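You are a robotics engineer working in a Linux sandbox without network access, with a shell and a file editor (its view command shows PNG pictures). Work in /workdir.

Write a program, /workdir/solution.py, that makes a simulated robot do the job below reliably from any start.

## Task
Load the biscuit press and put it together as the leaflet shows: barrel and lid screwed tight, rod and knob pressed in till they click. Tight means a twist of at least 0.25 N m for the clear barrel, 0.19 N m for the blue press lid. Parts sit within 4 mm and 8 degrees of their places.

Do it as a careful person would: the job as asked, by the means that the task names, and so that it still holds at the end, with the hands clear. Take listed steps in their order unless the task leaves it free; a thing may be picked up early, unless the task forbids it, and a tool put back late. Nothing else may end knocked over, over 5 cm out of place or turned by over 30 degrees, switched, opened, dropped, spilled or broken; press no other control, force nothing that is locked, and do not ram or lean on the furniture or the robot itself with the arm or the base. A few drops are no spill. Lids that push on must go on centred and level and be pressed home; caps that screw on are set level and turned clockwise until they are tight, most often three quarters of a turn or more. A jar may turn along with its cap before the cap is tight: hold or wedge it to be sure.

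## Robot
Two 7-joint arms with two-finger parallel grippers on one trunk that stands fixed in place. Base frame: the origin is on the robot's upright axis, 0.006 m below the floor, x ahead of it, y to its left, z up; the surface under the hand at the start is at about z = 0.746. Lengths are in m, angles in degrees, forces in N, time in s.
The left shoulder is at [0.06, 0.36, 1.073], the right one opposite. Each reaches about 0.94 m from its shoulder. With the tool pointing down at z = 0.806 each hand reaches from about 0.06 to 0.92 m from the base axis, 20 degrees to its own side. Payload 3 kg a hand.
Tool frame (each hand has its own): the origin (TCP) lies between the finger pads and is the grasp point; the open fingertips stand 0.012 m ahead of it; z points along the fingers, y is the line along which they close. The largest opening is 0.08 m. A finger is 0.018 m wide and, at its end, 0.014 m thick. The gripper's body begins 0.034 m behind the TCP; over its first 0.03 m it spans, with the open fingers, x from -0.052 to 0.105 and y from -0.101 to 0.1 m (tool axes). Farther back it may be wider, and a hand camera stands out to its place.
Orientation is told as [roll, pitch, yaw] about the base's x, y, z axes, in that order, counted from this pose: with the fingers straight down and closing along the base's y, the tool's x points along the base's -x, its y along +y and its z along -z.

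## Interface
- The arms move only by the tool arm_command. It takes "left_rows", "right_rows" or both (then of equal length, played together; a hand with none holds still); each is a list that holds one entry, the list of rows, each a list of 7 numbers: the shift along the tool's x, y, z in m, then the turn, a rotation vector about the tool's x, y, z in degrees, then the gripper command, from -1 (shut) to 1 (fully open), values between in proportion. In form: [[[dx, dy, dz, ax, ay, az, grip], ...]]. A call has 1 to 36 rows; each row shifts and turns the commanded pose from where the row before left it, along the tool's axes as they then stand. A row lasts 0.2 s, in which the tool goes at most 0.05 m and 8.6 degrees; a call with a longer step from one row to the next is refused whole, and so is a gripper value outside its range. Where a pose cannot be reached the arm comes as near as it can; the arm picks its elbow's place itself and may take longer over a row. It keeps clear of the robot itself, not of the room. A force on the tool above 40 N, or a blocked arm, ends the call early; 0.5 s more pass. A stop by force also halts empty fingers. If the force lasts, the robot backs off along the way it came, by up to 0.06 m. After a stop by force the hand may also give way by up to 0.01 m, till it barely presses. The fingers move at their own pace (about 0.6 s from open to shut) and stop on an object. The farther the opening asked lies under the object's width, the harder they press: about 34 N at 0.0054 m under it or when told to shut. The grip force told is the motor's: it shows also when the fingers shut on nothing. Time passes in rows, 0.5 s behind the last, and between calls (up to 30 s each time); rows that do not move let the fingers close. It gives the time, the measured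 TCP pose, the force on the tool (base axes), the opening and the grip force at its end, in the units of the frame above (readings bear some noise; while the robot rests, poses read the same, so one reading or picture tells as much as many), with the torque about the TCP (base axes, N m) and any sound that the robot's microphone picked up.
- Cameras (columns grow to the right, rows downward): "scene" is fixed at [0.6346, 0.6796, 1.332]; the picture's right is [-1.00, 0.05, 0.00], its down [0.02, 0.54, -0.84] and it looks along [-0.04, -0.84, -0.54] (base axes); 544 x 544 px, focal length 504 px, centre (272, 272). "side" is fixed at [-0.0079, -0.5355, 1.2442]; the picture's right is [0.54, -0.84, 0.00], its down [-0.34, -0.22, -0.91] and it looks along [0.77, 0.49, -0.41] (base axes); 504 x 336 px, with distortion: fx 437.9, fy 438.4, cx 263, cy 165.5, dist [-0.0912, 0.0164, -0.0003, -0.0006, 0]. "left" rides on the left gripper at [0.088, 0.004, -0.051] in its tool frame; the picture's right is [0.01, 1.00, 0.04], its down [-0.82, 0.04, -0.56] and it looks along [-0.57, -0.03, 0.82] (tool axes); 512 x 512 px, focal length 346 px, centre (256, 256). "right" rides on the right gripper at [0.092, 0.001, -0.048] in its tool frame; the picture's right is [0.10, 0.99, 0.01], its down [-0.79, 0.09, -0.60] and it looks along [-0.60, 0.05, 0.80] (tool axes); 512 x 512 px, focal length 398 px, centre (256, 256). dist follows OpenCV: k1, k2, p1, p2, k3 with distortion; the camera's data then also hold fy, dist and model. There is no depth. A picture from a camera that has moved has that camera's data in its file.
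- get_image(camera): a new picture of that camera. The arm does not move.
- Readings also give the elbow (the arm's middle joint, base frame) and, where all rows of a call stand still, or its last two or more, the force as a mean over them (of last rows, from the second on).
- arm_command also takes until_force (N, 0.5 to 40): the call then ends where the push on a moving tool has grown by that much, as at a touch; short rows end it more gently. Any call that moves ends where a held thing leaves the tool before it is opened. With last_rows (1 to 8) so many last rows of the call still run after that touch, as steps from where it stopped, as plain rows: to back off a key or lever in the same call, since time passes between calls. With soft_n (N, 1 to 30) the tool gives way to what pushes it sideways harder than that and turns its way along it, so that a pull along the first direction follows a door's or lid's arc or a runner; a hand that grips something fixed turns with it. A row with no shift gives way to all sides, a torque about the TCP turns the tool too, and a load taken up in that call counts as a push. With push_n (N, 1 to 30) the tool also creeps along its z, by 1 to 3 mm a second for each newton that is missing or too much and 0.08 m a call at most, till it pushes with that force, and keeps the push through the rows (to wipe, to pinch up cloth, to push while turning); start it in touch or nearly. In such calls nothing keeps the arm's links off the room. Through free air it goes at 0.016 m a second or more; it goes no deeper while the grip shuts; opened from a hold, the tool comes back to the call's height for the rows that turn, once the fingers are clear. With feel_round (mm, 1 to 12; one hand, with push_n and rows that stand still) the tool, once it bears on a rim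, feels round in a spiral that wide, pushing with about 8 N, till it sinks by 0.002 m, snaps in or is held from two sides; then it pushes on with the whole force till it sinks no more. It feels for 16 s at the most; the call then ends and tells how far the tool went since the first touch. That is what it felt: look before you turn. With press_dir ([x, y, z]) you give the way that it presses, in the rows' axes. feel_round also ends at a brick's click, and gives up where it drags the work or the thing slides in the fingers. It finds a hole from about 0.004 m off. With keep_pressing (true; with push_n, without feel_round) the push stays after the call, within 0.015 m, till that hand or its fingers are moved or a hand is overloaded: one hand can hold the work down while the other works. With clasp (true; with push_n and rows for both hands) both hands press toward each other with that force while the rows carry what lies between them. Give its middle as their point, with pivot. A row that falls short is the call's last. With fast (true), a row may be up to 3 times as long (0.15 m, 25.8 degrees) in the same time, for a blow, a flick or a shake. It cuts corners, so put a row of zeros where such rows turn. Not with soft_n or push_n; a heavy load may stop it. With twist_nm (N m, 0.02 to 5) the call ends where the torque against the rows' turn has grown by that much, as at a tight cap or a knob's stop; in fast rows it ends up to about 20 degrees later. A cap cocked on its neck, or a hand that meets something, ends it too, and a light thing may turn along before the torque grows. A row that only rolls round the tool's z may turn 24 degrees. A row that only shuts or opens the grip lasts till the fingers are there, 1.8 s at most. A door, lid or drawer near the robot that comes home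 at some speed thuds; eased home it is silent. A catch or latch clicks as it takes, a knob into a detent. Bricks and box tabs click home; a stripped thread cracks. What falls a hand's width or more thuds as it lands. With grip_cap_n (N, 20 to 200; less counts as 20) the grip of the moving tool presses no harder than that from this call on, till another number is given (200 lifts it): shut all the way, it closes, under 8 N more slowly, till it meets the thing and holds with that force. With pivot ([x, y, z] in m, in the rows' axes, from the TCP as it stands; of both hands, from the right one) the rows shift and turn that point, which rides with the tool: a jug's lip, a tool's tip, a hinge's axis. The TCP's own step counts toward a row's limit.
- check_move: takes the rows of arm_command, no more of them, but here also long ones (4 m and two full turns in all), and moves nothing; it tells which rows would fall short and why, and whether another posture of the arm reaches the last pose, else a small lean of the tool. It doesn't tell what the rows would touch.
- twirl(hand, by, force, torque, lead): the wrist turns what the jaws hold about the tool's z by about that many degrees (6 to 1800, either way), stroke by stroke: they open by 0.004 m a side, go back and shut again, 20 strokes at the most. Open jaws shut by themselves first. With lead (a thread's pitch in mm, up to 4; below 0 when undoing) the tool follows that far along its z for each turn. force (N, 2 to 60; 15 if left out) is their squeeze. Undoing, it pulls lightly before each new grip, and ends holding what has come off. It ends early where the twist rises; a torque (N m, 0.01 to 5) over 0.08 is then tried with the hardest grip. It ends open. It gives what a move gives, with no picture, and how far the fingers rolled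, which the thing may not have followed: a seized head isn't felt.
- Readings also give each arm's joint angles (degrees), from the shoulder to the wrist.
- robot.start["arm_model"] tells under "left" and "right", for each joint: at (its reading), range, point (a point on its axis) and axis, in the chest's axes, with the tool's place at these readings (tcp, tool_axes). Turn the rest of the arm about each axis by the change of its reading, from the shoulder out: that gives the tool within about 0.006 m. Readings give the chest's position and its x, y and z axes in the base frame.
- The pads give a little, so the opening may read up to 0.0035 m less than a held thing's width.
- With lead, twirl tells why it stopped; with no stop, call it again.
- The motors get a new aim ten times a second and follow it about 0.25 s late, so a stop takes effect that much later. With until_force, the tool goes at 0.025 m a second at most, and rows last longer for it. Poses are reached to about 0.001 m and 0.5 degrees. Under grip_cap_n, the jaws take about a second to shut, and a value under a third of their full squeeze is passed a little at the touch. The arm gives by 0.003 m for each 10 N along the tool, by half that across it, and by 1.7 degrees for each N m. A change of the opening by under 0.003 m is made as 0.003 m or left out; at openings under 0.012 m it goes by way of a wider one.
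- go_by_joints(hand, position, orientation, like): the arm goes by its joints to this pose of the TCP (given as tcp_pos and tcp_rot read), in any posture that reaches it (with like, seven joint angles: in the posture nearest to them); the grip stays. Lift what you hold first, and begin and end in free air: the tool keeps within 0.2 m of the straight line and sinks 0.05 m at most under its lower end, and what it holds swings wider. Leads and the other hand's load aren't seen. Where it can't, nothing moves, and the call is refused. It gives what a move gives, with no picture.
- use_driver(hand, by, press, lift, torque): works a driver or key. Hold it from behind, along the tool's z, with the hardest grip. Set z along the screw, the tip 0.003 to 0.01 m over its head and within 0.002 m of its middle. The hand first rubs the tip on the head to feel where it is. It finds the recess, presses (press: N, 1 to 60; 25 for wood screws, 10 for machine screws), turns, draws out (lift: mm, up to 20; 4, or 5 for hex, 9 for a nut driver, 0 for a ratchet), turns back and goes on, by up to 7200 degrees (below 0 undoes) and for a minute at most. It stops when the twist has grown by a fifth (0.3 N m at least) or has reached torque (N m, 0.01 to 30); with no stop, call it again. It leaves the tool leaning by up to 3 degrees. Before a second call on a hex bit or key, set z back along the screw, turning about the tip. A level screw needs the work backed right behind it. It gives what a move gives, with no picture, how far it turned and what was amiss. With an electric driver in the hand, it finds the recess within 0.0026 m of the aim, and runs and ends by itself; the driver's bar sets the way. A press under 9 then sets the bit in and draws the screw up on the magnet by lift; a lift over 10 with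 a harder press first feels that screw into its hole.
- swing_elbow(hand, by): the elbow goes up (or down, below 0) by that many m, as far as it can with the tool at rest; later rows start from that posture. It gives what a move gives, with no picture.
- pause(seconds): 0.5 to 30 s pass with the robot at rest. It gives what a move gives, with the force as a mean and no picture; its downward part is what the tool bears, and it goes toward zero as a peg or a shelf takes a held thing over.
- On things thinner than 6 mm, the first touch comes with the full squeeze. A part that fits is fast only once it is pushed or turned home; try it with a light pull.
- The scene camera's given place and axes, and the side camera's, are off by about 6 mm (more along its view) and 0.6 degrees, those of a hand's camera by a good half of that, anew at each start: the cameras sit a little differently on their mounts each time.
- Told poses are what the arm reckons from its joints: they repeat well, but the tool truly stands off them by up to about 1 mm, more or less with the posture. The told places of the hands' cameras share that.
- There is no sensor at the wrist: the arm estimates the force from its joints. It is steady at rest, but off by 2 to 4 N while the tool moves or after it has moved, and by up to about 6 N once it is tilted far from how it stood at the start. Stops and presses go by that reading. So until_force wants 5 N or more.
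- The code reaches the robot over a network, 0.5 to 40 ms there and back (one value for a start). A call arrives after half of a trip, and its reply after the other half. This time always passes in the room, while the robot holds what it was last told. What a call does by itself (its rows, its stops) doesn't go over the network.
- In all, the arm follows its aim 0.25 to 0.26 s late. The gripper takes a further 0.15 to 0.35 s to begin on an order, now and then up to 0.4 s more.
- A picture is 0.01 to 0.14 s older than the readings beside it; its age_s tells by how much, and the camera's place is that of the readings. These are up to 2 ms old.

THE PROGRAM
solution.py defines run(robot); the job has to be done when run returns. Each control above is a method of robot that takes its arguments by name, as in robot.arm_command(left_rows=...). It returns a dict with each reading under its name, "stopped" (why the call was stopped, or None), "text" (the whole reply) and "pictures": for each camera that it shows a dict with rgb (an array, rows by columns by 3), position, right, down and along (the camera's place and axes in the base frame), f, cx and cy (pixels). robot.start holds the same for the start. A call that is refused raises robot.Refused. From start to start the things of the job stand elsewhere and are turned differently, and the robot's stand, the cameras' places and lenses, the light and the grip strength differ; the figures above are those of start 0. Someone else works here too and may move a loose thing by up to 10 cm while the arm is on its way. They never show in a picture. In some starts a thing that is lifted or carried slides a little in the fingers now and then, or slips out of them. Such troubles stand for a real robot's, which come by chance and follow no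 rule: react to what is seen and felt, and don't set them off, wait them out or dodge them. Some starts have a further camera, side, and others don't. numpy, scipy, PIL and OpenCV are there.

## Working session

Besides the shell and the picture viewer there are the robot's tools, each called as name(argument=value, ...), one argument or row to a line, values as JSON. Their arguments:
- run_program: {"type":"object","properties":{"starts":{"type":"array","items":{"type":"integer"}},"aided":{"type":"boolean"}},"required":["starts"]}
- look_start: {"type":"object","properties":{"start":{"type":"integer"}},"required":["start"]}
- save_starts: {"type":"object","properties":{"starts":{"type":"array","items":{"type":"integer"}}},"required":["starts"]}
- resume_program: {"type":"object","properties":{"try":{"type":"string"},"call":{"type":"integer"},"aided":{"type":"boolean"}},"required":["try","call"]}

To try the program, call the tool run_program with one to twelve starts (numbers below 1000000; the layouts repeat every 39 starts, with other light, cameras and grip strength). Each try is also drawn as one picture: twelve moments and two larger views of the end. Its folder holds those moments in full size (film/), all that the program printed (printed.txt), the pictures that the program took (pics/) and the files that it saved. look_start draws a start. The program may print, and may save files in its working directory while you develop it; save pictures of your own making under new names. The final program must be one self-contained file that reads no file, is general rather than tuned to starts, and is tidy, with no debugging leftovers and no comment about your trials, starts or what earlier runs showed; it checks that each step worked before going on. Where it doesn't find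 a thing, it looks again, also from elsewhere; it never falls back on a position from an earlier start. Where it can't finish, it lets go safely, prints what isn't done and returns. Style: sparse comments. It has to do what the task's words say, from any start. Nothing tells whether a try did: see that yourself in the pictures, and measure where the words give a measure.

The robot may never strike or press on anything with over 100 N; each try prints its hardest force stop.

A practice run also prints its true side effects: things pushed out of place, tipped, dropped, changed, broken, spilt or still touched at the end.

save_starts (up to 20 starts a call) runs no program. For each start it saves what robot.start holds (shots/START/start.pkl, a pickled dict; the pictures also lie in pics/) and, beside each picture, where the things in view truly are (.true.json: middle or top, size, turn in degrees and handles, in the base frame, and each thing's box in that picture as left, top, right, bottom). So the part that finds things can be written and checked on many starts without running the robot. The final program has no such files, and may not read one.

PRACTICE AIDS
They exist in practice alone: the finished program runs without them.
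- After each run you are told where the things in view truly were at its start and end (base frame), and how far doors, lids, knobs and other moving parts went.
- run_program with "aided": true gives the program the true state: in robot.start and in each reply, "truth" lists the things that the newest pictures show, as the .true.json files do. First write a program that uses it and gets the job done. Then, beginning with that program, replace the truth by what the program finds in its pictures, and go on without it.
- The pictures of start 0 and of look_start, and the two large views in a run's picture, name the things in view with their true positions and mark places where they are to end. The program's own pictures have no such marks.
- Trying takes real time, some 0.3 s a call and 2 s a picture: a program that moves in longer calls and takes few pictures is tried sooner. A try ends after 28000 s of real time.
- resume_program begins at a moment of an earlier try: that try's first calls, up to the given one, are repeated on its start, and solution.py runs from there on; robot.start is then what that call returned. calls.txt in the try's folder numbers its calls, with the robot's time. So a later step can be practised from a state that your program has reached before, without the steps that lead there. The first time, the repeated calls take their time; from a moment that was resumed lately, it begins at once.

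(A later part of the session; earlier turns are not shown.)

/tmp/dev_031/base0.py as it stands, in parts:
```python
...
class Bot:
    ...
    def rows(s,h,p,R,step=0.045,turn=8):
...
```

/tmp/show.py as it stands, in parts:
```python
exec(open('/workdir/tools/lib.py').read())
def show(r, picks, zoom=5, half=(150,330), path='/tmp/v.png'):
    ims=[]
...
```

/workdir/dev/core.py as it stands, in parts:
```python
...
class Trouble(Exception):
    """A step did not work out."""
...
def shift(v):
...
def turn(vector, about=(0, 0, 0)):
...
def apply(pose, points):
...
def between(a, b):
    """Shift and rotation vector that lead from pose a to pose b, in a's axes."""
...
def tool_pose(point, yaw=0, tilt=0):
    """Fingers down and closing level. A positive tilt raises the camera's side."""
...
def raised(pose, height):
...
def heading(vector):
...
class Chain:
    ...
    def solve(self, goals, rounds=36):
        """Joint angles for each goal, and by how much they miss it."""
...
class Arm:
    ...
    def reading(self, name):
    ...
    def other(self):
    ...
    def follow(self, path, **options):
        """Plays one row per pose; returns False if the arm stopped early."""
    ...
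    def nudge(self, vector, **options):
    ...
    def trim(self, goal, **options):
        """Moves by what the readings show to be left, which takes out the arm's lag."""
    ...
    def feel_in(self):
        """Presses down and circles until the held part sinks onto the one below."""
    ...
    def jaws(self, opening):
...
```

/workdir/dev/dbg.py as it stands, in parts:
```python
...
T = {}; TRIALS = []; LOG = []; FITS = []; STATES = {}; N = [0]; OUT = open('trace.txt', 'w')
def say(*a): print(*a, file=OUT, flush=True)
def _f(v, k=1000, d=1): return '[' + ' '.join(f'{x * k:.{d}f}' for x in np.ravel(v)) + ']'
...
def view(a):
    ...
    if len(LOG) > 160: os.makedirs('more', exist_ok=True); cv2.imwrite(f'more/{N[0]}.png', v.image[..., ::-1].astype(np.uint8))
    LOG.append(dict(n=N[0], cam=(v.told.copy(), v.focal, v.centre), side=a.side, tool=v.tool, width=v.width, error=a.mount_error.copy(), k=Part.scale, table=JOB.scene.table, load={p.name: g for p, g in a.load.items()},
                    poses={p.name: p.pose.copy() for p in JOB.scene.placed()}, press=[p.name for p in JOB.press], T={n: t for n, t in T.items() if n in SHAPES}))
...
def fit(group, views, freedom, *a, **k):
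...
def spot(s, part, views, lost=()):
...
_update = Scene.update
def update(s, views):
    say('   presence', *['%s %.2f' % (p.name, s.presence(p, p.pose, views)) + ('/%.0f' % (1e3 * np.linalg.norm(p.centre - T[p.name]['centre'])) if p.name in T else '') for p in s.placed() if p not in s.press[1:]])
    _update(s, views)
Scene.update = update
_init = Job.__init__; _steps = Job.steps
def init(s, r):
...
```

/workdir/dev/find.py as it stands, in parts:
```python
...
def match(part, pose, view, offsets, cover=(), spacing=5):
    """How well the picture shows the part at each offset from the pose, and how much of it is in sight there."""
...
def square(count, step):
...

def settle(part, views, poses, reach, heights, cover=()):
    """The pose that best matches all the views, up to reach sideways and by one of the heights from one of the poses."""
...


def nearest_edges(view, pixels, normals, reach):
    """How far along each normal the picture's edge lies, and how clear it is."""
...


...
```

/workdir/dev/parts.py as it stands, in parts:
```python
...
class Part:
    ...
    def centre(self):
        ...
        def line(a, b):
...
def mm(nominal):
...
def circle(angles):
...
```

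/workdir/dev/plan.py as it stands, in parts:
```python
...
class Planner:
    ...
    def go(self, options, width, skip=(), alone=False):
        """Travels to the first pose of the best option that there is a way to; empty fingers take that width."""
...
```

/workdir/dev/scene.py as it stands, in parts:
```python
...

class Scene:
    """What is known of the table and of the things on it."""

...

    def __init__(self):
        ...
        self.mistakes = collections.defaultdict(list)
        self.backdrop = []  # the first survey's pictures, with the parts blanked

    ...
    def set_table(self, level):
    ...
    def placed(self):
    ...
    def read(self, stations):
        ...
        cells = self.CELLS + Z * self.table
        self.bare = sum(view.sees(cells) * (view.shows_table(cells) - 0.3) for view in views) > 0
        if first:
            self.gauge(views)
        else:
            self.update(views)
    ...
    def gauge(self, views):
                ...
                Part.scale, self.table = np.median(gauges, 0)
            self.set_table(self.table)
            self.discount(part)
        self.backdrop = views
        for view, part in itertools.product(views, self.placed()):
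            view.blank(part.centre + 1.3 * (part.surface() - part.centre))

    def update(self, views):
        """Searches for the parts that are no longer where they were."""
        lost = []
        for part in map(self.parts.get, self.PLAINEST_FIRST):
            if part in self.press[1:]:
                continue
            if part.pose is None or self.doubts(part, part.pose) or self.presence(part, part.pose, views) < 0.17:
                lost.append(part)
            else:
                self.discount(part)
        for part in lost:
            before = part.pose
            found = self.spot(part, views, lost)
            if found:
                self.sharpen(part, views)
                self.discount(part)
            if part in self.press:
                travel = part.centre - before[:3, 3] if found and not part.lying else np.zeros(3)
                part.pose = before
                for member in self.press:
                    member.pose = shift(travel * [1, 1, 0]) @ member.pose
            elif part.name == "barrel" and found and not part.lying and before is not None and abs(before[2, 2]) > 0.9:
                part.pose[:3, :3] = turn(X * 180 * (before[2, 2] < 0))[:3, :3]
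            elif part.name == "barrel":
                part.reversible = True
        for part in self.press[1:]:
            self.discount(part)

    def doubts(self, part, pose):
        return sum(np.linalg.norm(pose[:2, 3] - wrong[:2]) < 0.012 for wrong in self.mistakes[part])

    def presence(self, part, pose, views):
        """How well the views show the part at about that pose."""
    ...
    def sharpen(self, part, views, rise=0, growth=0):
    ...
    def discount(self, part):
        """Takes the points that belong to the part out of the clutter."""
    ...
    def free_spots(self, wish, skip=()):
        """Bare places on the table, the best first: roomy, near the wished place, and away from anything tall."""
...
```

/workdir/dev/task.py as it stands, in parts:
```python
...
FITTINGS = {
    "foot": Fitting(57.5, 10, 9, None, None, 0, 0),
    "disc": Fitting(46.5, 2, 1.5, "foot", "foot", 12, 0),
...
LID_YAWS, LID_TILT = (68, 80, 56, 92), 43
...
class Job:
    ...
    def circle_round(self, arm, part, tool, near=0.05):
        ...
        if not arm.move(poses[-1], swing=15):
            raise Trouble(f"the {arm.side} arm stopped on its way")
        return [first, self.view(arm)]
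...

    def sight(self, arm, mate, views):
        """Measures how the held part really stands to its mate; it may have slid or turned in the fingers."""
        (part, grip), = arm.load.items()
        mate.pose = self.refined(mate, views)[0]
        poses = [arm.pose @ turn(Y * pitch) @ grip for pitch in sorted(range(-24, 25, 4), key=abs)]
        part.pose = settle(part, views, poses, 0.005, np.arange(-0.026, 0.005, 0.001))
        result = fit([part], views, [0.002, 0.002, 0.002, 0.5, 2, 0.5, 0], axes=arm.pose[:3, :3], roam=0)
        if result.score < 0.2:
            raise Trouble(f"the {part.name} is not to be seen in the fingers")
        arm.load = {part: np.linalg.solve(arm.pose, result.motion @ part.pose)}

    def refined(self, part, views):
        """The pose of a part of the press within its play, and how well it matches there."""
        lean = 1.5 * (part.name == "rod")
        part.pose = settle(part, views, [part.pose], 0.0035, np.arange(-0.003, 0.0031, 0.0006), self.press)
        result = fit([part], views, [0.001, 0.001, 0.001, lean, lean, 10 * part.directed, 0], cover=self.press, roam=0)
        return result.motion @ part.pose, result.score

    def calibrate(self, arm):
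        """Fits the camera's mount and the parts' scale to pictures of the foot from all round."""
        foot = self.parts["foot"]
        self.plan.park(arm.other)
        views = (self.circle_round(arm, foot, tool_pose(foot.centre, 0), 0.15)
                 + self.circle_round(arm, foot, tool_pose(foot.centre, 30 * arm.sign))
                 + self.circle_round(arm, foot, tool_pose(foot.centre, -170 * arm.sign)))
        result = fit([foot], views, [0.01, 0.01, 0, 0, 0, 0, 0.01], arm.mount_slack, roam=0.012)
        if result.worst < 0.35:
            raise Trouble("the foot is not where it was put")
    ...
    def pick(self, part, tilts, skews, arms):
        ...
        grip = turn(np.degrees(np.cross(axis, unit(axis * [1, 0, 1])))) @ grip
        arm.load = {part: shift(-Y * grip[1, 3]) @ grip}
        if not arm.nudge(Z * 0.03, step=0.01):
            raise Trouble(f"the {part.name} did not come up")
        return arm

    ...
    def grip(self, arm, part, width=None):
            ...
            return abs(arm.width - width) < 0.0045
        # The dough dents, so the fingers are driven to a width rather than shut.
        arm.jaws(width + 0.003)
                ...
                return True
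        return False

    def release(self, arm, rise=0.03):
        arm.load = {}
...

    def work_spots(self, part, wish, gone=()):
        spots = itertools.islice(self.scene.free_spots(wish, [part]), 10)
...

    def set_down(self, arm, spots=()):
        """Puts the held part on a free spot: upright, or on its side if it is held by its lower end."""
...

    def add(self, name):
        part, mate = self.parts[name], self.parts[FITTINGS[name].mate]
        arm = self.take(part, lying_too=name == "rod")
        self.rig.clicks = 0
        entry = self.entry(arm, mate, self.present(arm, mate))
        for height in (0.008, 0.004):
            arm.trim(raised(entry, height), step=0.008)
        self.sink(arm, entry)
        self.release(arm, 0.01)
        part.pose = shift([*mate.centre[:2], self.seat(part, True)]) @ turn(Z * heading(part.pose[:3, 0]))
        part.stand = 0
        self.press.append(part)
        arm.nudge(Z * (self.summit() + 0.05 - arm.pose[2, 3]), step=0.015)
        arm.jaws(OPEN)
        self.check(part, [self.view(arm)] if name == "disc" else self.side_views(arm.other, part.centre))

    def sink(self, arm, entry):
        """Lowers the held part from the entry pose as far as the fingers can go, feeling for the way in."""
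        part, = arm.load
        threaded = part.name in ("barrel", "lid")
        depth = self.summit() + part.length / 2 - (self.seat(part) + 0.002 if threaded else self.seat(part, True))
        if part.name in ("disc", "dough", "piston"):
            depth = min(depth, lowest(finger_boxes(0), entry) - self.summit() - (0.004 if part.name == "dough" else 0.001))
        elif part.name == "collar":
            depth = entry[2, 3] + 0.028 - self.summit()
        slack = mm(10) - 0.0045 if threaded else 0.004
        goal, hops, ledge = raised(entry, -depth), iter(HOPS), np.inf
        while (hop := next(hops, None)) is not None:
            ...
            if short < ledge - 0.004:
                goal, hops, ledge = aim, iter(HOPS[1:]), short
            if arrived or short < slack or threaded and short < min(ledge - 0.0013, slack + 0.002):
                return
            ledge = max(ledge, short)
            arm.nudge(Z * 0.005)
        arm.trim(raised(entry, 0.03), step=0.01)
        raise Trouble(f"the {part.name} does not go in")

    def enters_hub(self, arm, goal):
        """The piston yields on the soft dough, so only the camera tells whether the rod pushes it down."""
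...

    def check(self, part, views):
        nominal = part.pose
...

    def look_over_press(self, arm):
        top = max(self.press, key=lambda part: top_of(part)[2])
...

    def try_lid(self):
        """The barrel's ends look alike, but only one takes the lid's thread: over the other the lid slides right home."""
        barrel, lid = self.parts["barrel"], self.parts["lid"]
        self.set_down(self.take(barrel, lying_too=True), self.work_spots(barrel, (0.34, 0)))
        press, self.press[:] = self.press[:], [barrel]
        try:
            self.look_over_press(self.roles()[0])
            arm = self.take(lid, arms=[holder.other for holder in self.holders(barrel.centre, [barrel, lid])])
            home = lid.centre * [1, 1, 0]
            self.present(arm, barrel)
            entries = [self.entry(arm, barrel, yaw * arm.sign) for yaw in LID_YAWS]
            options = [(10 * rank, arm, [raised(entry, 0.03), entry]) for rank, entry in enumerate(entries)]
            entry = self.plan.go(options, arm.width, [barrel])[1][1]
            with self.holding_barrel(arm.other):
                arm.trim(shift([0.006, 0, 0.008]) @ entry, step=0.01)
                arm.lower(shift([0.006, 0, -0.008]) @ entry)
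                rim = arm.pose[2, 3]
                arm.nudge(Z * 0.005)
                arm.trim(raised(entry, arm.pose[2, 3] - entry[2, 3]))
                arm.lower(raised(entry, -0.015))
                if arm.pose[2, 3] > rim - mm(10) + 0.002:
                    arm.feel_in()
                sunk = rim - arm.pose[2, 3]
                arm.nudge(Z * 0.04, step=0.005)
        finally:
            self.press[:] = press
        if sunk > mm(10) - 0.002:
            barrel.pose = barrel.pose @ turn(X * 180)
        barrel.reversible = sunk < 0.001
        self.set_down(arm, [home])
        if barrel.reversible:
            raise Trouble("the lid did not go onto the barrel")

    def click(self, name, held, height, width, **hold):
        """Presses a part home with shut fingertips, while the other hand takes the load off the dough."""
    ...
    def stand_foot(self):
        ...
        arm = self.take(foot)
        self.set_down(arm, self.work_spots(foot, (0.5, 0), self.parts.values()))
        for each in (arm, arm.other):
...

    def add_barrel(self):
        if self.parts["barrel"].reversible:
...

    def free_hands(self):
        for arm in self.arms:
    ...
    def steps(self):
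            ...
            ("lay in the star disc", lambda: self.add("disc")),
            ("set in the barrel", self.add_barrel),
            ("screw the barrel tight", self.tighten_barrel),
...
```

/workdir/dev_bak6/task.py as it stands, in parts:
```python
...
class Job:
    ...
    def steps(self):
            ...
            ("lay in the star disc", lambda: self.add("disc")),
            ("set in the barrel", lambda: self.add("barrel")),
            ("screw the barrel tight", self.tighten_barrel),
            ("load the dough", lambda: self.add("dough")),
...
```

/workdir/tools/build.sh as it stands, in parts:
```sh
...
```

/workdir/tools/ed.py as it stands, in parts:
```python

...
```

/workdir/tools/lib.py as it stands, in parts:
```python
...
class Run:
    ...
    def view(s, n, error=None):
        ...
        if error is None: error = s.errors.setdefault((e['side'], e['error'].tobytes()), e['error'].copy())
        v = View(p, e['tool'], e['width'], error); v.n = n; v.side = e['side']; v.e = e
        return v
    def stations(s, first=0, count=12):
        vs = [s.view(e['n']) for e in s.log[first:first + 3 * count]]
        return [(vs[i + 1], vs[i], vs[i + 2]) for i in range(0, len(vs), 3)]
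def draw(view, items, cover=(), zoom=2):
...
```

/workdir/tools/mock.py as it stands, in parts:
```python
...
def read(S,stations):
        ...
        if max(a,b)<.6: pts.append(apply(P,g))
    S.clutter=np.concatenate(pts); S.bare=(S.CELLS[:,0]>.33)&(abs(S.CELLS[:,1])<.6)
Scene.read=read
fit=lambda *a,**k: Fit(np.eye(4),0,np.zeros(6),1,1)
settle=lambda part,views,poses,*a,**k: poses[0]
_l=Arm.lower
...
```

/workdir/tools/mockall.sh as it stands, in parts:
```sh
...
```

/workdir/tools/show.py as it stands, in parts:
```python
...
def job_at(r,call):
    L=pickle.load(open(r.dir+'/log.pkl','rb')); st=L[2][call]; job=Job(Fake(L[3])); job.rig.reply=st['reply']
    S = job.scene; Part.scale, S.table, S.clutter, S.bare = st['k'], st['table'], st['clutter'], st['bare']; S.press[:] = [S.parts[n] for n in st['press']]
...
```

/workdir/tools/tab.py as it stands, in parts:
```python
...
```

```bash
cd /workdir && cp -r dev dev_bak7 && cat > /tmp/e.py <<'EOF'
exec(open('tools/ed.py').read())
# --- find
span('find', 'def settle(', 'def nearest_edges', '''def agreement(items, views, offsets, cover=(), spacing=5):
    """How well all the views show the items, which are parts with their poses, at each offset."""
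    score, sight = np.stack([match(*item, view, offsets, cover, spacing) for item in items for view in views], 1)
    return (score * sight).sum(0) / (sight.sum(0) + 0.3)


def settle(part, views, pose, rise, cover=()):
    """The best score within a few mm of the pose, and the pose that has it."""
    offsets = np.concatenate([square(7, 0.0005) + Z * height for height in np.arange(-rise, rise + 1e-6, 0.00075)])
    scores = agreement([(part, pose)], views, offsets, cover, 2.5) * (1 - 18 * np.linalg.norm(offsets, axis=1))
    return scores.max(), shift(offsets[scores.argmax()]) @ pose


''')
# --- scene
sub('scene', 'class Scene:', '''def front_edge(views, level):
    """The inward normal and the offset of the table's front edge, a long straight step up in brightness."""
    points = square(100, 0.004) * [0.6, 1, 1] + [0.36, 0, level]
    steps = count = 0
    for view in views:
        seen = view.sees(points - X * 0.005) & view.sees(points + X * 0.005)
        outer, inner = (sample(view.hues, view.project(points + X * side))[:, 2] for side in (-0.005, 0.005))
        steps, count = steps + seen * np.clip(inner - outer, -0.3, 0.3), count + seen
    found = []
    for normal in circle(np.arange(-35, 35, 0.5)):
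        votes, bounds = np.histogram(points @ normal, 100, (0.1, 0.58), weights=steps / (count + 0.5))
        found.append((votes.max(), normal, bounds[votes.argmax() + 1]))
    return max(found, key=lambda item: item[0])[1:]


class Scene:''')
sub('scene', '''        self.bare = sum(view.sees(cells) * (view.shows_table(cells) - 0.3) for view in views) > 0
''', '''        self.bare = sum(view.sees(cells) * (view.shows_table(cells) - 0.3) for view in views) > 0
        normal, offset = front_edge(views, self.table)
        self.bare &= cells @ normal > offset + 0.02
''')
sub('scene', '''        self.backdrop = []  # the first''', '''        self.looks = collections.defaultdict(lambda: 0.3)  # how well each part showed at first
        self.backdrop = []  # the first''')
sub('scene', '''            self.set_table(self.table)
            self.discount(part)
''', '''            self.set_table(self.table)
            self.discount(part)
            self.looks[part] = self.presence(part, part.pose, views)
''')
span('scene', '    def update(self, views):', '    def doubts(', '''    def update(self, views):
        """Searches for the parts that are no longer where they were."""
        if self.press:
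            self.follow_press(views)
        lost = [part for part in map(self.parts.get, self.PLAINEST_FIRST) if part not in self.press and (
            part.pose is None or self.doubts(part, part.pose) or self.presence(part, part.pose, views) < 0.7 * self.looks[part])]
        for part in self.placed():
            if part not in lost:
                self.discount(part)
        for part in lost:
            before = part.pose
            found = self.spot(part, views, lost)
            if found:
                self.sharpen(part, views)
                self.discount(part)
            if part.name == "barrel" and found and not part.lying and before is not None and abs(before[2, 2]) > 0.9:
                part.pose[:3, :3] = turn(X * 180 * (before[2, 2] < 0))[:3, :3]
            elif part.name == "barrel":
                part.reversible = True

    def follow_press(self, views):
        marks = [part for part in self.press if part.name in ("foot", "dough", "lid")]
        offsets = square(7, 0.0025)
        found = []
        for tile in square(3, 0.035):
            scores = agreement([(part, shift(tile) @ part.pose) for part in marks], views, offsets)
            found.append((scores.max(), tile + offsets[scores.argmax()]))
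        for part in self.press:
            part.pose = shift(max(found, key=lambda item: item[0])[1]) @ part.pose

''')
# --- plan
sub('plan', '''            raise Trouble(f"the {arm.side} arm stopped on its way")''', '''            raise (Trouble if arm.rig.reply["stopped"] else Cramped)(f"the {arm.side} arm stopped on its way")''')
# --- task
span('task', '    def sight(', '    def calibrate(', '''    def sight(self, arm, mate, views):
        """Measures how the held part really stands to its mate; it may have slid or turned in the fingers."""
        (part, grip), = arm.load.items()
        own = arm.view()
        mate.pose = self.refined(mate, views)[0]
        found = []
        for pitch, slide in itertools.product(range(-24, 25, 4), np.arange(-1, 9) * 0.003):
            pose = raised(arm.pose @ turn(Y * pitch) @ grip, -slide)
            score, best = settle(part, views, pose, 0.0015)
            trust = (1 - 0.08 * bool(pitch) - 0.08 * bool(slide)) * (1 - 0.004 * abs(pitch))
            found.append((trust * (score + settle(part, [own], pose, 0.0015)[0]), best))
        part.pose = max(found, key=lambda item: item[0])[1]
        result = fit([part], views, [0.002, 0.002, 0.002, 0.5, 2, 0.5, 0], axes=arm.pose[:3, :3], roam=0)
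        if result.score < 0.2:
            raise Trouble(f"the {part.name} is not to be seen in the fingers")
        grip = np.linalg.solve(arm.pose, result.motion @ part.pose)
        grip[1, 3] = np.clip(grip[1, 3], -0.002, 0.002)
        arm.load = {part: grip}

    def refined(self, part, views):
        """The pose of a part of the press within its play, and how well it matches there."""
        lean = 1.5 * (part.name == "rod")
        part.pose = settle(part, views, part.pose, 0.003, self.press)[1]
        result = fit([part], views, [0.001, 0.001, 0.001, lean, lean, 10 * part.directed, 0], cover=self.press, roam=0)
        return result.motion @ part.pose, result.score

''')
span('task', '        # The dough dents, so', '    def release(', '''        # The dough dents, so the fingers are driven to a width rather than shut, each time from out of touch.
        width -= 0.0035
        for _ in range(4):
            arm.jaws(width + 0.0065)
            arm.jaws(width)
            forces = []
            for _ in range(4):
                arm.follow([arm.aim] * 4)
                forces.append(arm.reading("finger_force"))
            if np.median(forces[1:]) > 1.4:
                return True
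            width -= (2.3 - np.median(forces[1:])) / 650
        return False

''')
span('task', '    def add(self, name):', '    def sink(', '''    def add(self, name):
        part = self.parts[name]
        if part not in self.press:
            self.insert(part, self.parts[FITTINGS[name].mate])
        self.check(part)

    def insert(self, part, mate):
        arm = self.take(part, lying_too=part.name == "rod")
        self.rig.clicks = 0
        for reach in (1, 2, 3):
            entry = self.entry(arm, mate, self.present(arm, mate))
            for height in (0.008, 0.004):
                arm.trim(raised(entry, height), step=0.008)
            if self.sink(arm, entry, sorted(square(reach, 0.0008), key=np.linalg.norm)):
                break
            arm.trim(raised(arm.pose, entry[2, 3] + 0.03 - arm.pose[2, 3]), step=0.01)
        else:
            raise Trouble(f"the {part.name} does not go in")
        self.release(arm, 0.01)
        part.pose = shift([*mate.centre[:2], self.seat(part, True)]) @ turn(Z * heading(part.pose[:3, 0]))
        part.stand = 0
        self.press.append(part)
        arm.nudge(Z * (self.summit() + 0.05 - arm.pose[2, 3]), step=0.015)

''')
sub('task', 'def sink(self, arm, entry):', 'def sink(self, arm, entry, pattern):')
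sub('task', 'iter(HOPS), np.inf', 'iter(pattern), np.inf')
sub('task', 'iter(HOPS[1:])', 'iter(pattern[1:])')
sub('task', '''slack + 0.002):
                return
''', '''slack + 0.002):
                return True
''')
sub('task', '''        arm.trim(raised(entry, 0.03), step=0.01)
        raise Trouble(f"the {part.name} does not go in")

    def enters''', '''        return False

    def enters''')
span('task', 'HOPS = ', 'PITCH = ', '')
span('task', '    def check(self, part, views):', '    def look_over_press', '''    def check(self, part):
        arm, watcher = self.roles()
        if part.name == "disc":
            views = self.circle_round(arm, part, tool_pose(part.centre, -30 * arm.sign), 0.07)
        else:
            views = self.side_views(watcher, part.centre)
        nominal = part.pose
        pose, score = self.refined(part, views)
        part.pose = nominal if part.name in ("disc", "barrel", "dough") else pose
        if score < 0.2:
            self.press.remove(part)
            raise Trouble(f"the {part.name} is not in its place")

''')
span('task', '    def try_lid(', '    def click(', '''    def try_lid(self):
        """Sets the lid loosely on the barrel and takes it back; returns how far it sank over the rim."""
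        barrel, lid = self.parts["barrel"], self.parts["lid"]
        arm = self.take(lid, arms=[holder.other for holder in self.holders(barrel.centre, [lid, *self.press])])
        home = lid.centre * [1, 1, 0]
        self.present(arm, barrel)
        entries = [self.entry(arm, barrel, yaw * arm.sign) for yaw in LID_YAWS]
        options = [(10 * rank, arm, [raised(entry, 0.03), entry]) for rank, entry in enumerate(entries)]
        entry = self.plan.go(options, arm.width, self.press)[1][1]
        with self.holding_barrel(arm.other):
            arm.trim(shift([0.006, 0, 0.008]) @ entry, step=0.01)
            arm.lower(shift([0.006, 0, -0.008]) @ entry)
            rim = arm.pose[2, 3]
            arm.nudge(Z * 0.005)
            arm.trim(raised(entry, arm.pose[2, 3] - entry[2, 3]))
            arm.lower(raised(entry, -0.015))
            if arm.pose[2, 3] > rim - mm(10) + 0.002:
                arm.feel_in()
            sunk = rim - arm.pose[2, 3]
            arm.nudge(Z * 0.04, step=0.005)
        self.set_down(arm, [home])
        if sunk < 0.001:
            raise Trouble("the lid did not go onto the barrel")
        return sunk

''')
span('task', '    def add_barrel(', '    def free_hands(', '''    def right_barrel(self):
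        """The barrel's ends look alike, but only one takes the lid's thread: over the other the lid slides right home."""
        barrel = self.parts["barrel"]
        while barrel.reversible or barrel not in self.press:
            if barrel not in self.press:
                self.add("barrel")
                continue
            if self.try_lid() > mm(10) - 0.002:
                self.press.remove(barrel)
                barrel.pose = barrel.pose @ turn(X * 180)
            barrel.reversible = False

''')
sub('task', '''("set in the barrel", self.add_barrel),''', '''("set in the barrel", lambda: self.add("barrel")),
            ("get the barrel the right way up", self.right_barrel),''')
span('task', '    def work_spots(', '    def set_down(', '''    def work_spots(self):
        """Free spots, first those at which there is room to hold the barrel, with one hand now and with either later."""
        early = [self.parts[name] for name in ("foot", "barrel", "lid")]
        spots = itertools.islice(self.scene.free_spots((0.5, 0), early[:1]), 10)
        return sorted(spots, key=lambda spot: (not any(self.holders(spot, early)), -len([*self.holders(spot, self.parts.values())])))

''')
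sub('task', 'self.work_spots(foot, (0.5, 0), self.parts.values())', 'self.work_spots()')
# --- dbg
sub('dbg', "side=a.side, tool=v.tool,", "side=a.side, other=(a.other.pose, a.other.width), tool=v.tool,")
sub('dbg', "for p in s.placed() if p not in s.press[1:]])\n    _update(s, views)", "for p in s.placed() if p not in s.press[1:]])\n    _update(s, views)\n    if s.press and 'foot' in T: say('   press err', _f(s.press[0].centre - T['foot']['centre']))")
sub('dbg', "_init = Job.__init__", '''_sight = Job.sight
def sight(s, arm, mate, views):
    (p, g), = arm.load.items(); _sight(s, arm, mate, views); h = arm.load[p]; A = turn(Z * (heading(arm.pose[:3, 1]) - 90))[:3, :3]
    d = between(np.eye(4), h @ np.linalg.inv(g))[1]; msg = ['  SIGHT', p.name, 'shift', _f(((arm.pose @ h)[:3, 3] - (arm.pose @ g)[:3, 3]) @ A), 'turn', _f(d, 1, 1)]
    if p.name in T and mate.name in T and min(T[p.name]['call'], T[mate.name]['call']) >= views[0].n:
        true = np.array(T[p.name]['centre']) - T[mate.name]['centre']
        msg += ['relerr', _f(((arm.pose @ h)[:3, 3] - mate.centre - true) @ A), 'blind', _f(((arm.pose @ g)[:3, 3] - mate.centre - true) @ A), 'tilt', T[p.name].get('tilt')]
    say(*msg)
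Job.sight = sight
_init = Job.__init__''')
sub('../tools/mock', "settle=lambda part,views,poses,*a,**k: poses[0]", "settle=lambda part,views,pose,*a,**k: (1,pose)")
sub('../tools/lib', "v.n = n; v.side = e['side']; v.e = e", """v.n = n; v.side = e['side']; v.e = e
        if 'other' in e and not e['load']:
            for low, high in finger_boxes(e['other'][1]):
                box = apply(e['other'][0], corners(low - 0.001, high + 0.001))
                if ((box - v.position) @ v.axes[2]).min() > 0.02: v.blank(box)""")
EOF
python3 /tmp/e.py && tools/build.sh; cat > /tmp/s.py <<'EOF'
exec(open('/workdir/tools/show.py').read())
seen=set(); rows=[]
for d in sorted(glob.glob('/workdir/runs/0[234]*_start*'))[::-1]:
    s=d.split('start')[1]
    if s in seen or not os.path.exists(d+'/log.pkl'): continue
    try:
        r=Run(os.path.basename(d))
        if not r.log or r.log[0]['n']>10 or len(r.log)<36: continue
        st=r.stations()
    except Exception as e: continue
    seen.add(s)
    v=st[4][0]; im=v.image.astype(np.uint8).copy(); z=r.log[-1]['table'] or .74
    n,o=front_edge([x[0] for x in st],z); print(s,round(heading(n),1),round(o,3),end=' | ')
    t=np.cross(Z,n); p=v.project(np.array([n*o+t*a+Z*z for a in (-.1,.4)])).astype(int); cv2.line(im,tuple(p[0]),tuple(p[1]),(0,255,0),2)
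    cv2.putText(im,s,(10,30),0,1,(255,255,0),2)
    rows.append(cv2.resize(im[:340],(256,170),interpolation=cv2.INTER_AREA))
rows+= [rows[0]*0]*(-len(rows)%5)
Image.fromarray(np.vstack([np.hstack(rows[i:i+5]) for i in range(0,len(rows),5)])).save('/tmp/v.png')
EOF
python3 /tmp/s.py
```

```text
1810 ../solution.py
143 -2.5 0.326 | 142 14.0 0.316 | 139 3.5 0.393 | 138 -13.5 0.302 | 141 -2.5 0.254 | 140 11.0 0.335 | 121 -14.5 0.297 | 137 0.5 0.282 | 124 -11.0 0.297 | 133 -15.0 0.278 | 
```

View /tmp/v.png

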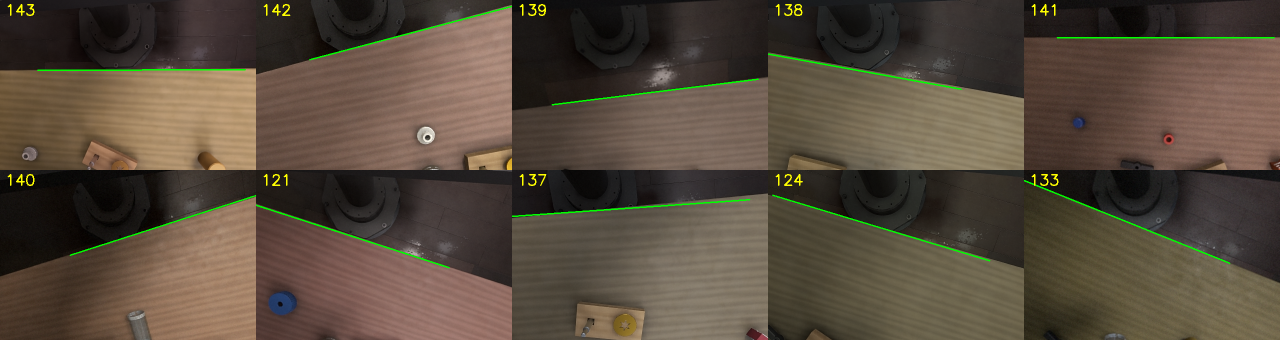

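```bash
cd /workdir && cat > /tmp/e.py <<'EOF'
exec(open('tools/ed.py').read())
sub('task', '''"""Sets the lid loosely on the barrel and takes it back; returns how far it sank over the rim."""''', '''"""The barrel's ends look alike, but only one takes the lid's thread: over the other the lid slides right home."""''')
sub('task', '''        self.set_down(arm, [home])
        if sunk < 0.001:
            raise Trouble("the lid did not go onto the barrel")
        return sunk
''', '''        if sunk > mm(10) - 0.002:
            barrel.pose = barrel.pose @ turn(X * 180)
        barrel.reversible = sunk < 0.001
        self.set_down(arm, [home])
        if barrel.reversible:
            raise Trouble("the lid did not go onto the barrel")
''')
span('task', '    def right_barrel(', '    def free_hands(', '''    def right_barrel(self):
        barrel = self.parts["barrel"]
        while barrel.reversible or barrel.pose[2, 2] < 0 or barrel not in self.press:
            if barrel.reversible and barrel in self.press:
                self.try_lid()
            else:
                self.insert(barrel)
        self.check(barrel)

''')
sub('task', '''            self.insert(part, self.parts[FITTINGS[name].mate])''', '''            self.insert(part)''')
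sub('task', '''    def insert(self, part, mate):
''', '''    def insert(self, part):
        mate = self.parts[FITTINGS[part.name].mate]
''')
sub('task', '''        arm.load = {part: shift(-Y * grip[1, 3]) @ grip}
''', '''        arm.load = {part: shift(-Y * grip[1, 3]) @ grip}
        if part in self.press:
            self.press.remove(part)
''')
EOF
python3 /tmp/e.py && tools/build.sh; python3 - <<'EOF'
import sys; sys.path.insert(0,'/workdir/tools')
from tab import truth
import numpy as np
for s,a,o in [(143,-2.5,.326),(142,14,.316),(139,3.5,.393),(138,-13.5,.302),(141,-2.5,.254),(140,11,.335),(121,-14.5,.297),(137,.5,.282),(124,-11,.297),(133,-15,.278)]:
    T=truth(s%39); n=np.array([np.cos(np.radians(a)),np.sin(np.radians(a)),0])
    print(s,a,[(k[:12],t['yaw'],round(np.dot(t['centre'],n)-o,3),t['size'][:2]) for k,t in T.items() if 'leaflet' in k or max(t['size'])>.6])
EOF
```

```text
1812 ../solution.py
143 -2.5 []
142 14 []
139 3.5 []
138 -13.5 []
141 -2.5 []
140 11 []
121 -14.5 []
137 0.5 []
124 -11 []
133 -15 []
```

```bash
cd /workdir && cat tools/tab.py | head -12; python3 - <<'EOF'
import sys; sys.path.insert(0,'/workdir/tools')
from tab import truth
import numpy as np
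print({k:t['size'] for k,t in truth(26).items() if max(t['size'])>.12})
for s,a,o in [(143,-2.5,.326),(142,14,.316),(139,3.5,.393),(138,-13.5,.302),(141,-2.5,.254),(140,11,.335),(121,-14.5,.297),(137,.5,.282),(124,-11,.297),(133,-15,.278)]:
    T=truth(s%39); n=np.array([np.cos(np.radians(a)),np.sin(np.radians(a)),0])
    d=sorted(round(np.dot(t['centre'],n)-o,3) for k,t in T.items())
    print(s,a,d[0],d[-1],[(k[:12],t['yaw'],round(np.dot(t['centre'],n)-o,3)) for k,t in T.items() if max(t['size'])>.25])
EOF
```

```text
import json,glob,pickle,numpy as np
def truth(s):
    d={}
    for f in glob.glob(f'shots/{s}/pics/*.true.json'):
        for t in json.load(open(f))['things']: d.setdefault(t['name'],t)
    return d
if __name__=='__main__':
    al={}
    for s in range(39):
        d=truth(s)
        for n,t in d.items(): al.setdefault(n,[]).append((s,t))
    for n,l in al.items():
{'parts holder': [0.131, 0.065, 0.029], 'biscuit rack': [0.198, 0.103, 0.018]}
143 -2.5 0.214 0.493 []
142 14 0.209 0.495 []
139 3.5 0.205 0.518 []
138 -13.5 0.258 0.51 []
141 -2.5 0.2 0.508 []
140 11 0.232 0.491 []
121 -14.5 0.214 0.518 []
137 0.5 0.225 0.537 []
124 -11 0.265 0.514 []
133 -15 0.214 0.488 []
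```

```bash
cd /workdir && cat > /tmp/e.py <<'EOF'
exec(open('tools/ed.py').read())
sub('../tools/mock', "S.bare=(S.CELLS[:,0]>.33)&(abs(S.CELLS[:,1])<.6)", "C=np.array([t['centre'] for t in TT.values()]); nn=min(circle(np.arange(-18,19.)),key=lambda n:np.ptp(C@n)); S.bare=(S.CELLS@nn>(C@nn).min()-.2)&(abs(S.CELLS[:,1])<.6)")
EOF
python3 /tmp/e.py; (bash tools/mockall.sh > /tmp/mockout.txt 2>&1 &) ; sleep 45; cat /tmp/a.txt /tmp/b.txt | grep -v '^   ' | sed 's/<>//g; s/  */ /g' | cut -c1-300
```

```text
0 [0.5 0. ] fooR-20 disL barL-25 barL lidR lidR43 barR47 barR45 barR screw25 screw10 douL pisR rodL lidR43 screw9 colR hanR <r27> <r27> knoL10 <r27> <r27> | 1009s 602c 163p cpu24
1 [0.48 0.06] fooR-10(4) disL barR45(4) barR(4) lidR43(3) barL47 barL45 barL(4) screw25 screw14 douL-10(4) pisL-10(3) rodL lidR43(4) screw10 colR(4) hanR-20(4) hanR <r27> <r27> knoR | 1018s 600c 163p cpu27
```

run_program(
  starts=[138,139,142,143],
  aided=true,
)

```text
start 138: the program ran to its end; ended at 998 s after 835 calls; force stops 0; side effects: none; picture: runs/043_start138/film.png
truly, at the start (base frame, m): press foot middle [0.816, -0.078, 0.746], turned 21.0 degrees; star disc middle [0.583, -0.031, 0.765], turned -74.0 degrees; chilled dough log middle [0.749, -0.008, 0.772], turned -40.0 degrees; white piston middle [0.69, -0.486, 0.747], turned -96.0 degrees; red dosing collar middle [0.62, -0.334, 0.743], turned 111.0 degrees; black cross handle middle [0.483, -0.388, 0.742], turned -98.0 degrees; clear barrel middle [0.693, -0.22, 0.757], turned 16.0 degrees; piston rod middle [0.556, -0.098, 0.782], turned -169.0 degrees; blue press lid middle [0.528, -0.452, 0.746], turned -6.0 degrees; blue end knob middle [0.587, -0.255, 0.743], turned -39.0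 degrees; parts holder middle [0.569, -0.062, 0.749], turned -110.0 degrees; biscuit fence middle [0.778, 0.086, 0.757], turned -83.0 degrees; biscuit fence middle [0.767, 0.179, 0.757], turned -83.0 degrees; biscuit chimney middle [0.704, 0.298, 0.752], turned -106.0 degrees; red lollipop middle [0.836, 0.074, 0.771], turned -83.0 degrees; biscuit rack middle [0.801, 0.136, 0.742], turned -83.0 degrees
truly, at the end (base frame, m): press foot middle [0.472, 0.199, 0.761], turned -30.0 degrees; star disc middle [0.473, 0.201, 0.76], turned 152.0 degrees; chilled dough log middle [0.749, -0.008, 0.772], turned -40.0 degrees; white piston middle [0.69, -0.486, 0.747], turned -96.0 degrees; red dosing collar middle [0.62, -0.334, 0.743], turned 111.0 degrees; black cross handle middle [0.483, -0.388, 0.742], turned -98.0 degrees; clear barrel middle [0.5, 0.246, 0.761], turned -30.0 degrees; piston rod middle [0.556, -0.098, 0.782], turned -169.0 degrees; blue press lid middle [0.528, -0.452, 0.746], turned -81.0 degrees; blue end knob middle [0.587, -0.255, 0.743], turned -39.0 degrees
Could not set in the barrel: the left arm stopped on its way
Could not get the barrel the right way up: the barrel is not where it was seen
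Could not get the barrel the right way up: the barrel is not where it was seen
Could not get the barrel the right way up: the barrel is not where it was seen
Could not get the barrel the right way up: the barrel is not where it was seen
Not done: get the barrel the right way up, screw the barrel tight, load the dough, put in the piston, set in the rod, click the rod home, set on the lid, screw the lid tight, slip on the collar, slip on the handle, set on the knob, click the knob home

start 139: the program ran to its end; ended at 1446 s after 955 calls; force stops 0; side effects: none; picture: runs/043_start139/film.png
truly, at the start (base frame, m): press foot middle [0.838, -0.244, 0.76], turned 78.0 degrees; star disc middle [0.645, 0.269, 0.78], turned -74.0 degrees; chilled dough log middle [0.9, 0.205, 0.787], turned -77.0 degrees; white piston middle [0.754, 0.16, 0.762], turned -67.0 degrees; red dosing collar middle [0.706, -0.089, 0.757], turned 146.0 degrees; black cross handle middle [0.604, -0.078, 0.756], turned 156.0 degrees; clear barrel middle [0.684, 0.08, 0.772], turned -163.0 degrees; piston rod middle [0.676, 0.209, 0.797], turned -38.0 degrees; blue press lid middle [0.799, -0.056, 0.761], turned 177.0 degrees; blue end knob middle [0.839, 0.067, 0.757], turned 141.0 degrees; parts holder middle [0.655, 0.242, 0.763], turned -58.0 degrees; red lollipop middle [0.807, 0.423, 0.786], turned -74.0 degrees; biscuit fence middle [0.746, 0.427, 0.772], turned -74.0 degrees; biscuit chimney middle [0.664, 0.462, 0.768], turned -118.0 degrees; biscuit tree middle [0.788, 0.49, 0.787], turned -74.0 degrees
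truly, at the end (base frame, m): press foot middle [0.497, 0.004, 0.76], turned 72.0 degrees; star disc middle [0.497, 0.004, 0.761], turned -125.0 degrees; chilled dough log middle [0.497, 0.005, 0.802], turned -153.0 degrees; white piston middle [0.497, 0.004, 0.855], turned -67.0 degrees; red dosing collar middle [0.497, 0.004, 0.885], turned -137.0 degrees; black cross handle middle [0.497, 0.004, 0.925], turned -178.0 degrees; clear barrel middle [0.497, 0.004, 0.812], turned -42.0 degrees; piston rod middle [0.497, 0.004, 0.898], turned -111.0 degrees; blue press lid middle [0.497, 0.004, 0.864], turned 144.0 degrees; blue end knob middle [0.497, 0.004, 0.943], turned 71.0 degrees; biscuit chimney middle [0.664, 0.462, 0.768], turned -118.0 degrees; parts holder middle [0.655, 0.242, 0.763], turned -58.0 degrees; biscuit fence middle [0.721, 0.519, 0.772], turned -74.0 degrees; biscuit fence middle [0.746, 0.427, 0.772], turned -74.0 degrees
Could not get the barrel the right way up: the lid is not where it was seen

start 142: the program ran to its end; ended at 1372 s after 877 calls; force stops 0; side effects: none; picture: runs/043_start142/film.png
truly, at the start (base frame, m): press foot middle [0.583, 0.235, 0.754], turned -145.0 degrees; star disc middle [0.546, 0.405, 0.773], turned 99.0 degrees; chilled dough log middle [0.74, 0.384, 0.78], turned -9.0 degrees; white piston middle [0.487, 0.217, 0.756], turned -160.0 degrees; red dosing collar middle [0.711, 0.326, 0.751], turned 127.0 degrees; black cross handle middle [0.725, 0.049, 0.75], turned -153.0 degrees; clear barrel middle [0.778, 0.234, 0.765], turned -137.0 degrees; piston rod middle [0.558, 0.339, 0.789], turned -156.0 degrees; blue press lid middle [0.774, 0.135, 0.755], turned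 -159.0 degrees; blue end knob middle [0.633, 0.119, 0.751], turned 68.0 degrees; red lollipop middle [0.583, 0.531, 0.78], turned -113.0 degrees; biscuit fence middle [0.539, 0.57, 0.766], turned -113.0 degrees; parts holder middle [0.55, 0.375, 0.757], turned -79.0 degrees; biscuit tree middle [0.609, 0.593, 0.781], turned -113.0 degrees; biscuit rack middle [0.582, 0.602, 0.751], turned -113.0 degrees; biscuit fence middle [0.574, 0.656, 0.766], turned -113.0 degrees
truly, at the end (base frame, m): press foot middle [0.478, -0.004, 0.754], turned 160.0 degrees; star disc middle [0.478, -0.004, 0.755], turned -60.0 degrees; chilled dough log middle [0.48, -0.004, 0.794], turned -87.0 degrees; white piston middle [0.478, -0.004, 0.844], turned 120.0 degrees; red dosing collar middle [0.478, -0.004, 0.873], turned 52.0 degrees; black cross handle middle [0.477, -0.004, 0.911], turned -180.0 degrees; clear barrel middle [0.478, -0.004, 0.803], turned -111.0 degrees; piston rod middle [0.478, -0.004, 0.885], turned 127.0 degrees; blue press lid middle [0.478, -0.004, 0.852], turned -130.0 degrees; blue end knob middle [0.478, -0.004, 0.927], turned -8.0 degrees; red lollipop middle [0.583, 0.531, 0.78], turned -113.0 degrees; parts holder middle [0.55, 0.375, 0.757], turned -79.0 degrees; biscuit fence middle [0.539, 0.57, 0.766], turned -113.0 degrees; biscuit tree middle [0.609, 0.593, 0.781], turned -113.0 degrees; biscuit rack middle [0.582, 0.602, 0.751], turned -113.0 degrees; biscuit chimney middle [0.466, 0.688, 0.76], turned -25.0 degrees

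start 143: the program ran to its end; ended at 1008 s after 855 calls; force stops 0; side effects: none; picture: runs/043_start143/film.png
truly, at the start (base frame, m): press foot middle [0.681, 0.048, 0.746], turned 25.0 degrees; star disc middle [0.571, 0.071, 0.764], turned -129.0 degrees; chilled dough log middle [0.557, 0.29, 0.771], turned -86.0 degrees; white piston middle [0.535, -0.177, 0.747], turned -54.0 degrees; red dosing collar middle [0.772, -0.028, 0.743], turned -59.0 degrees; black cross handle middle [0.721, -0.096, 0.742], turned 162.0 degrees; clear barrel middle [0.813, 0.095, 0.757], turned 22.0 degrees; piston rod middle [0.541, 0.01, 0.781], turned -3.0 degrees; blue press lid middle [0.654, -0.304, 0.746], turned -55.0 degrees; blue end knob middle [0.691, 0.204, 0.743], turned 36.0 degrees; parts holder middle [0.559, 0.043, 0.749], turned -118.0 degrees; biscuit chimney middle [0.654, 0.398, 0.753], turned -49.0 degrees; biscuit fence middle [0.771, 0.281, 0.759], turned -88.0 degrees; red lollipop middle [0.831, 0.262, 0.774], turned -88.0 degrees; biscuit fence middle [0.768, 0.38, 0.759], turned -88.0 degrees; biscuit rack middle [0.799, 0.331, 0.743], turned -88.0 degrees
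truly, at the end (base frame, m): press foot middle [0.424, 0.162, 0.746], turned -19.0 degrees; star disc middle [0.422, 0.162, 0.747], turned 71.0 degrees; chilled dough log middle [0.557, 0.29, 0.771], turned -86.0 degrees; white piston middle [0.535, -0.177, 0.747], turned -54.0 degrees; red dosing collar middle [0.772, -0.028, 0.743], turned -59.0 degrees; black cross handle middle [0.721, -0.096, 0.742], turned 162.0 degrees; clear barrel middle [0.424, 0.162, 0.799], turned -98.0 degrees; piston rod middle [0.541, 0.01, 0.781], turned -3.0 degrees; blue press lid middle [0.655, -0.303, 0.746], turned -124.0 degrees; blue end knob middle [0.691, 0.204, 0.743], turned 36.0 degrees; biscuit chimney middle [0.654, 0.398, 0.753], turned -49.0 degrees
Could not stand the foot: the foot slipped out of the fingers
Could not get the barrel the right way up: the lid slipped out of the fingers
Could not get the barrel the right way up: something is in the fingers' way
Could not get the barrel the right way up: the press is not where it was
Could not get the barrel the right way up: there is no room for the hand
Not done: get the barrel the right way up, screw the barrel tight, load the dough, put in the piston, set in the rod, click the rod home, set on the lid, screw the lid tight, slip on the collar, slip on the handle, set on the knob, click the knob home
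```

```bash
cd /workdir && cat /tmp/mockout.txt; cat > tools/ov.sh <<'EOF'
#!/bin/bash
# ov.sh RUN [FROM [TO]]: overview of a trace
sed -n "/${2:-STEP}/,/${3:-^SEAT}/p" /workdir/runs/$1/trace.txt | grep -vE '^  \.|^   side|fit sight|fit fit_press|enters_hub|^ <|^ > (surv|pick)' | sed 's/\[[0-9, ]*\] moved/mv/; s/ rot 0.0//; s/ grow [-0-9.]*%//' | awk '/fit refined/{h=$0; next} {if(h!="" && $1!="SIGHT") print h; h=""; print}' | cut -c1-${W:-160}
EOF
chmod +x tools/ov.sh; tools/ov.sh 043_start138 'STEP.*star' | head -48
```

```text
STEP 168 lay in the star disc
  fit locate disc mv [-2.7 -4.3 0.2] err [-0.0 -0.2 0.8] tilt 0 score 0.86 0.90
  SIGHT disc shift [0.3 0.5 -0.4] turn [0.0 -0.5 0.0] relerr [-0.8 0.2 -0.1] blind [-1.0 -0.3 0.3] tilt 0
 > sink 194 right  
  fit refined disc mv [-0.4 0.4 0.4] err [0.5 0.1 0.7] tilt 0  score 0.72 0.73
STEP 206 set in the barrel
  fit locate barrel mv [-2.1 -2.5 0.3] rot 0.1 err [-1.2 0.9 0.6] tilt 90 score 0.49 0.45
 > set_down 217 right
  fit locate barrel mv [-1.0 -0.4 -0.1] err [-0.2 0.3 0.3] tilt 180 score 0.60 0.61
FAILED 242 set in the barrel Trouble('the left arm stopped on its way') ['add', 'insert', 'present', 'side_views', 'watch', 'go', 'travel']
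 > set_down 243 right
   presence foot 0.73/1 barrel 0.55/1 dough 0.73/6 piston 0.68/1 rod 0.36/5 lid 0.72/3 collar 0.70/3 handle 0.49/2 knob 0.69/1
   press err [-0.1 0.7 0.4]
STEP 356 set in the barrel
  fit locate barrel mv [0.5 -0.2 -0.1] err [-0.5 0.5 0.3] tilt 180 score 0.61 0.61
  SIGHT barrel shift [0.2 0.6 0.8] turn [0.3 -0.5 0.0] relerr [-0.4 -0.5 0.3] blind [-0.6 -1.1 -0.5] tilt 180
 > sink 381 right  
  fit refined barrel mv [0.1 0.5 -0.2] err [-0.4 0.3 0.6] tilt 180  score 0.55 0.55
STEP 413 get the barrel the right way up
 > try_lid 413
  fit locate lid mv [0.2 -2.1 0.0] err [-0.2 0.3 0.9] tilt 0 score 0.85 0.87
  SIGHT lid shift [-1.0 0.5 0.3] turn [-0.0 0.7 -0.0] relerr [-0.7 -0.1 -0.2] blind [0.3 -0.5 -0.4] tilt 0
 > set_down 457 right 
  fit locate barrel mv [0.4 0.4 0.2] err [0.5 0.7 1.0] tilt 180 score 0.74 0.68
 > set_down 475 left
  fit locate barrel mv [11.2 0.2 -0.3] rot 0.1 err [7.7 2.2 -4.1] tilt 90 score 0.25 0.19
FAILED 486 get the barrel the right way up Trouble('the barrel is not where it was seen') ['right_barrel', 'insert', 'take', 'pick', 'locate']
   presence foot 0.02/183 barrel 0.33/6 dough 0.74/6 piston 0.69/1 rod 0.34/5 lid 0.71/1 collar 0.71/3 handle 0.50/2 knob 0.69/1
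   spot barrel [818 438 757] z0.0 0 score 0.23 rival 0.23 err [318 192 -4] tilt 90
   press err [123.1 -222.7 -14.6]
STEP 595 get the barrel the right way up
  fit locate barrel mv [10.1 -4.8 -0.1] rot -0.3 err [318.3 177.5 -3.9] tilt 90 score 0.24 0.12
FAILED 601 get the barrel the right way up Trouble('the barrel is not where it was seen') ['right_barrel', 'insert', 'take', 'pick', 'locate']
   presence foot 0.20/255 barrel 0.23/358 dough 0.73/6 piston 0.69/1 rod 0.36/5 lid 0.70/1 collar 0.71/3 handle 0.49/2 knob 0.69/1
   spot barrel [820 435 757] z0.0 0 score 0.35 rival 0.27 err [320 189 -4] tilt 90
   press err [93.1 -312.7 -14.6]
STEP 712 get the barrel the right way up
  fit locate barrel mv [5.5 -0.3 3.7] rot -1.0 err [315.9 185.0 -0.1] tilt 90 score 0.25 0.18
FAILED 718 get the barrel the right way up Trouble('the barrel is not where it was seen') ['right_barrel', 'insert', 'take', 'pick', 'locate']
   presence foot 0.20/327 barrel 0.20/362 dough 0.75/6 piston 0.66/1 rod 0.45/5 lid 0.72/1 collar 0.70/3 handle 0.52/2 knob 0.71/1
   spot barrel [735 375 757] z0.0 0 score 0.28 rival 0.28 err [235 129 -4] tilt 90
   press err [93.1 -315.2 -14.6]
STEP 827 get the barrel the right way up
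  fit locate barrel mv [11.5 -0.5 -2.2] rot -0.8 err [244.8 128.5 -6.0] tilt 90 score 0.15 0.08
FAILED 833 get the barrel the right way up Trouble('the barrel is not where it was seen') ['right_barrel', 'insert', 'take', 'pick', 'locate']
END t 998 k 0.9598 table 0.7344 cpu 249
SEAT foot [0 0 15]90 disc [1 2 13]90
```

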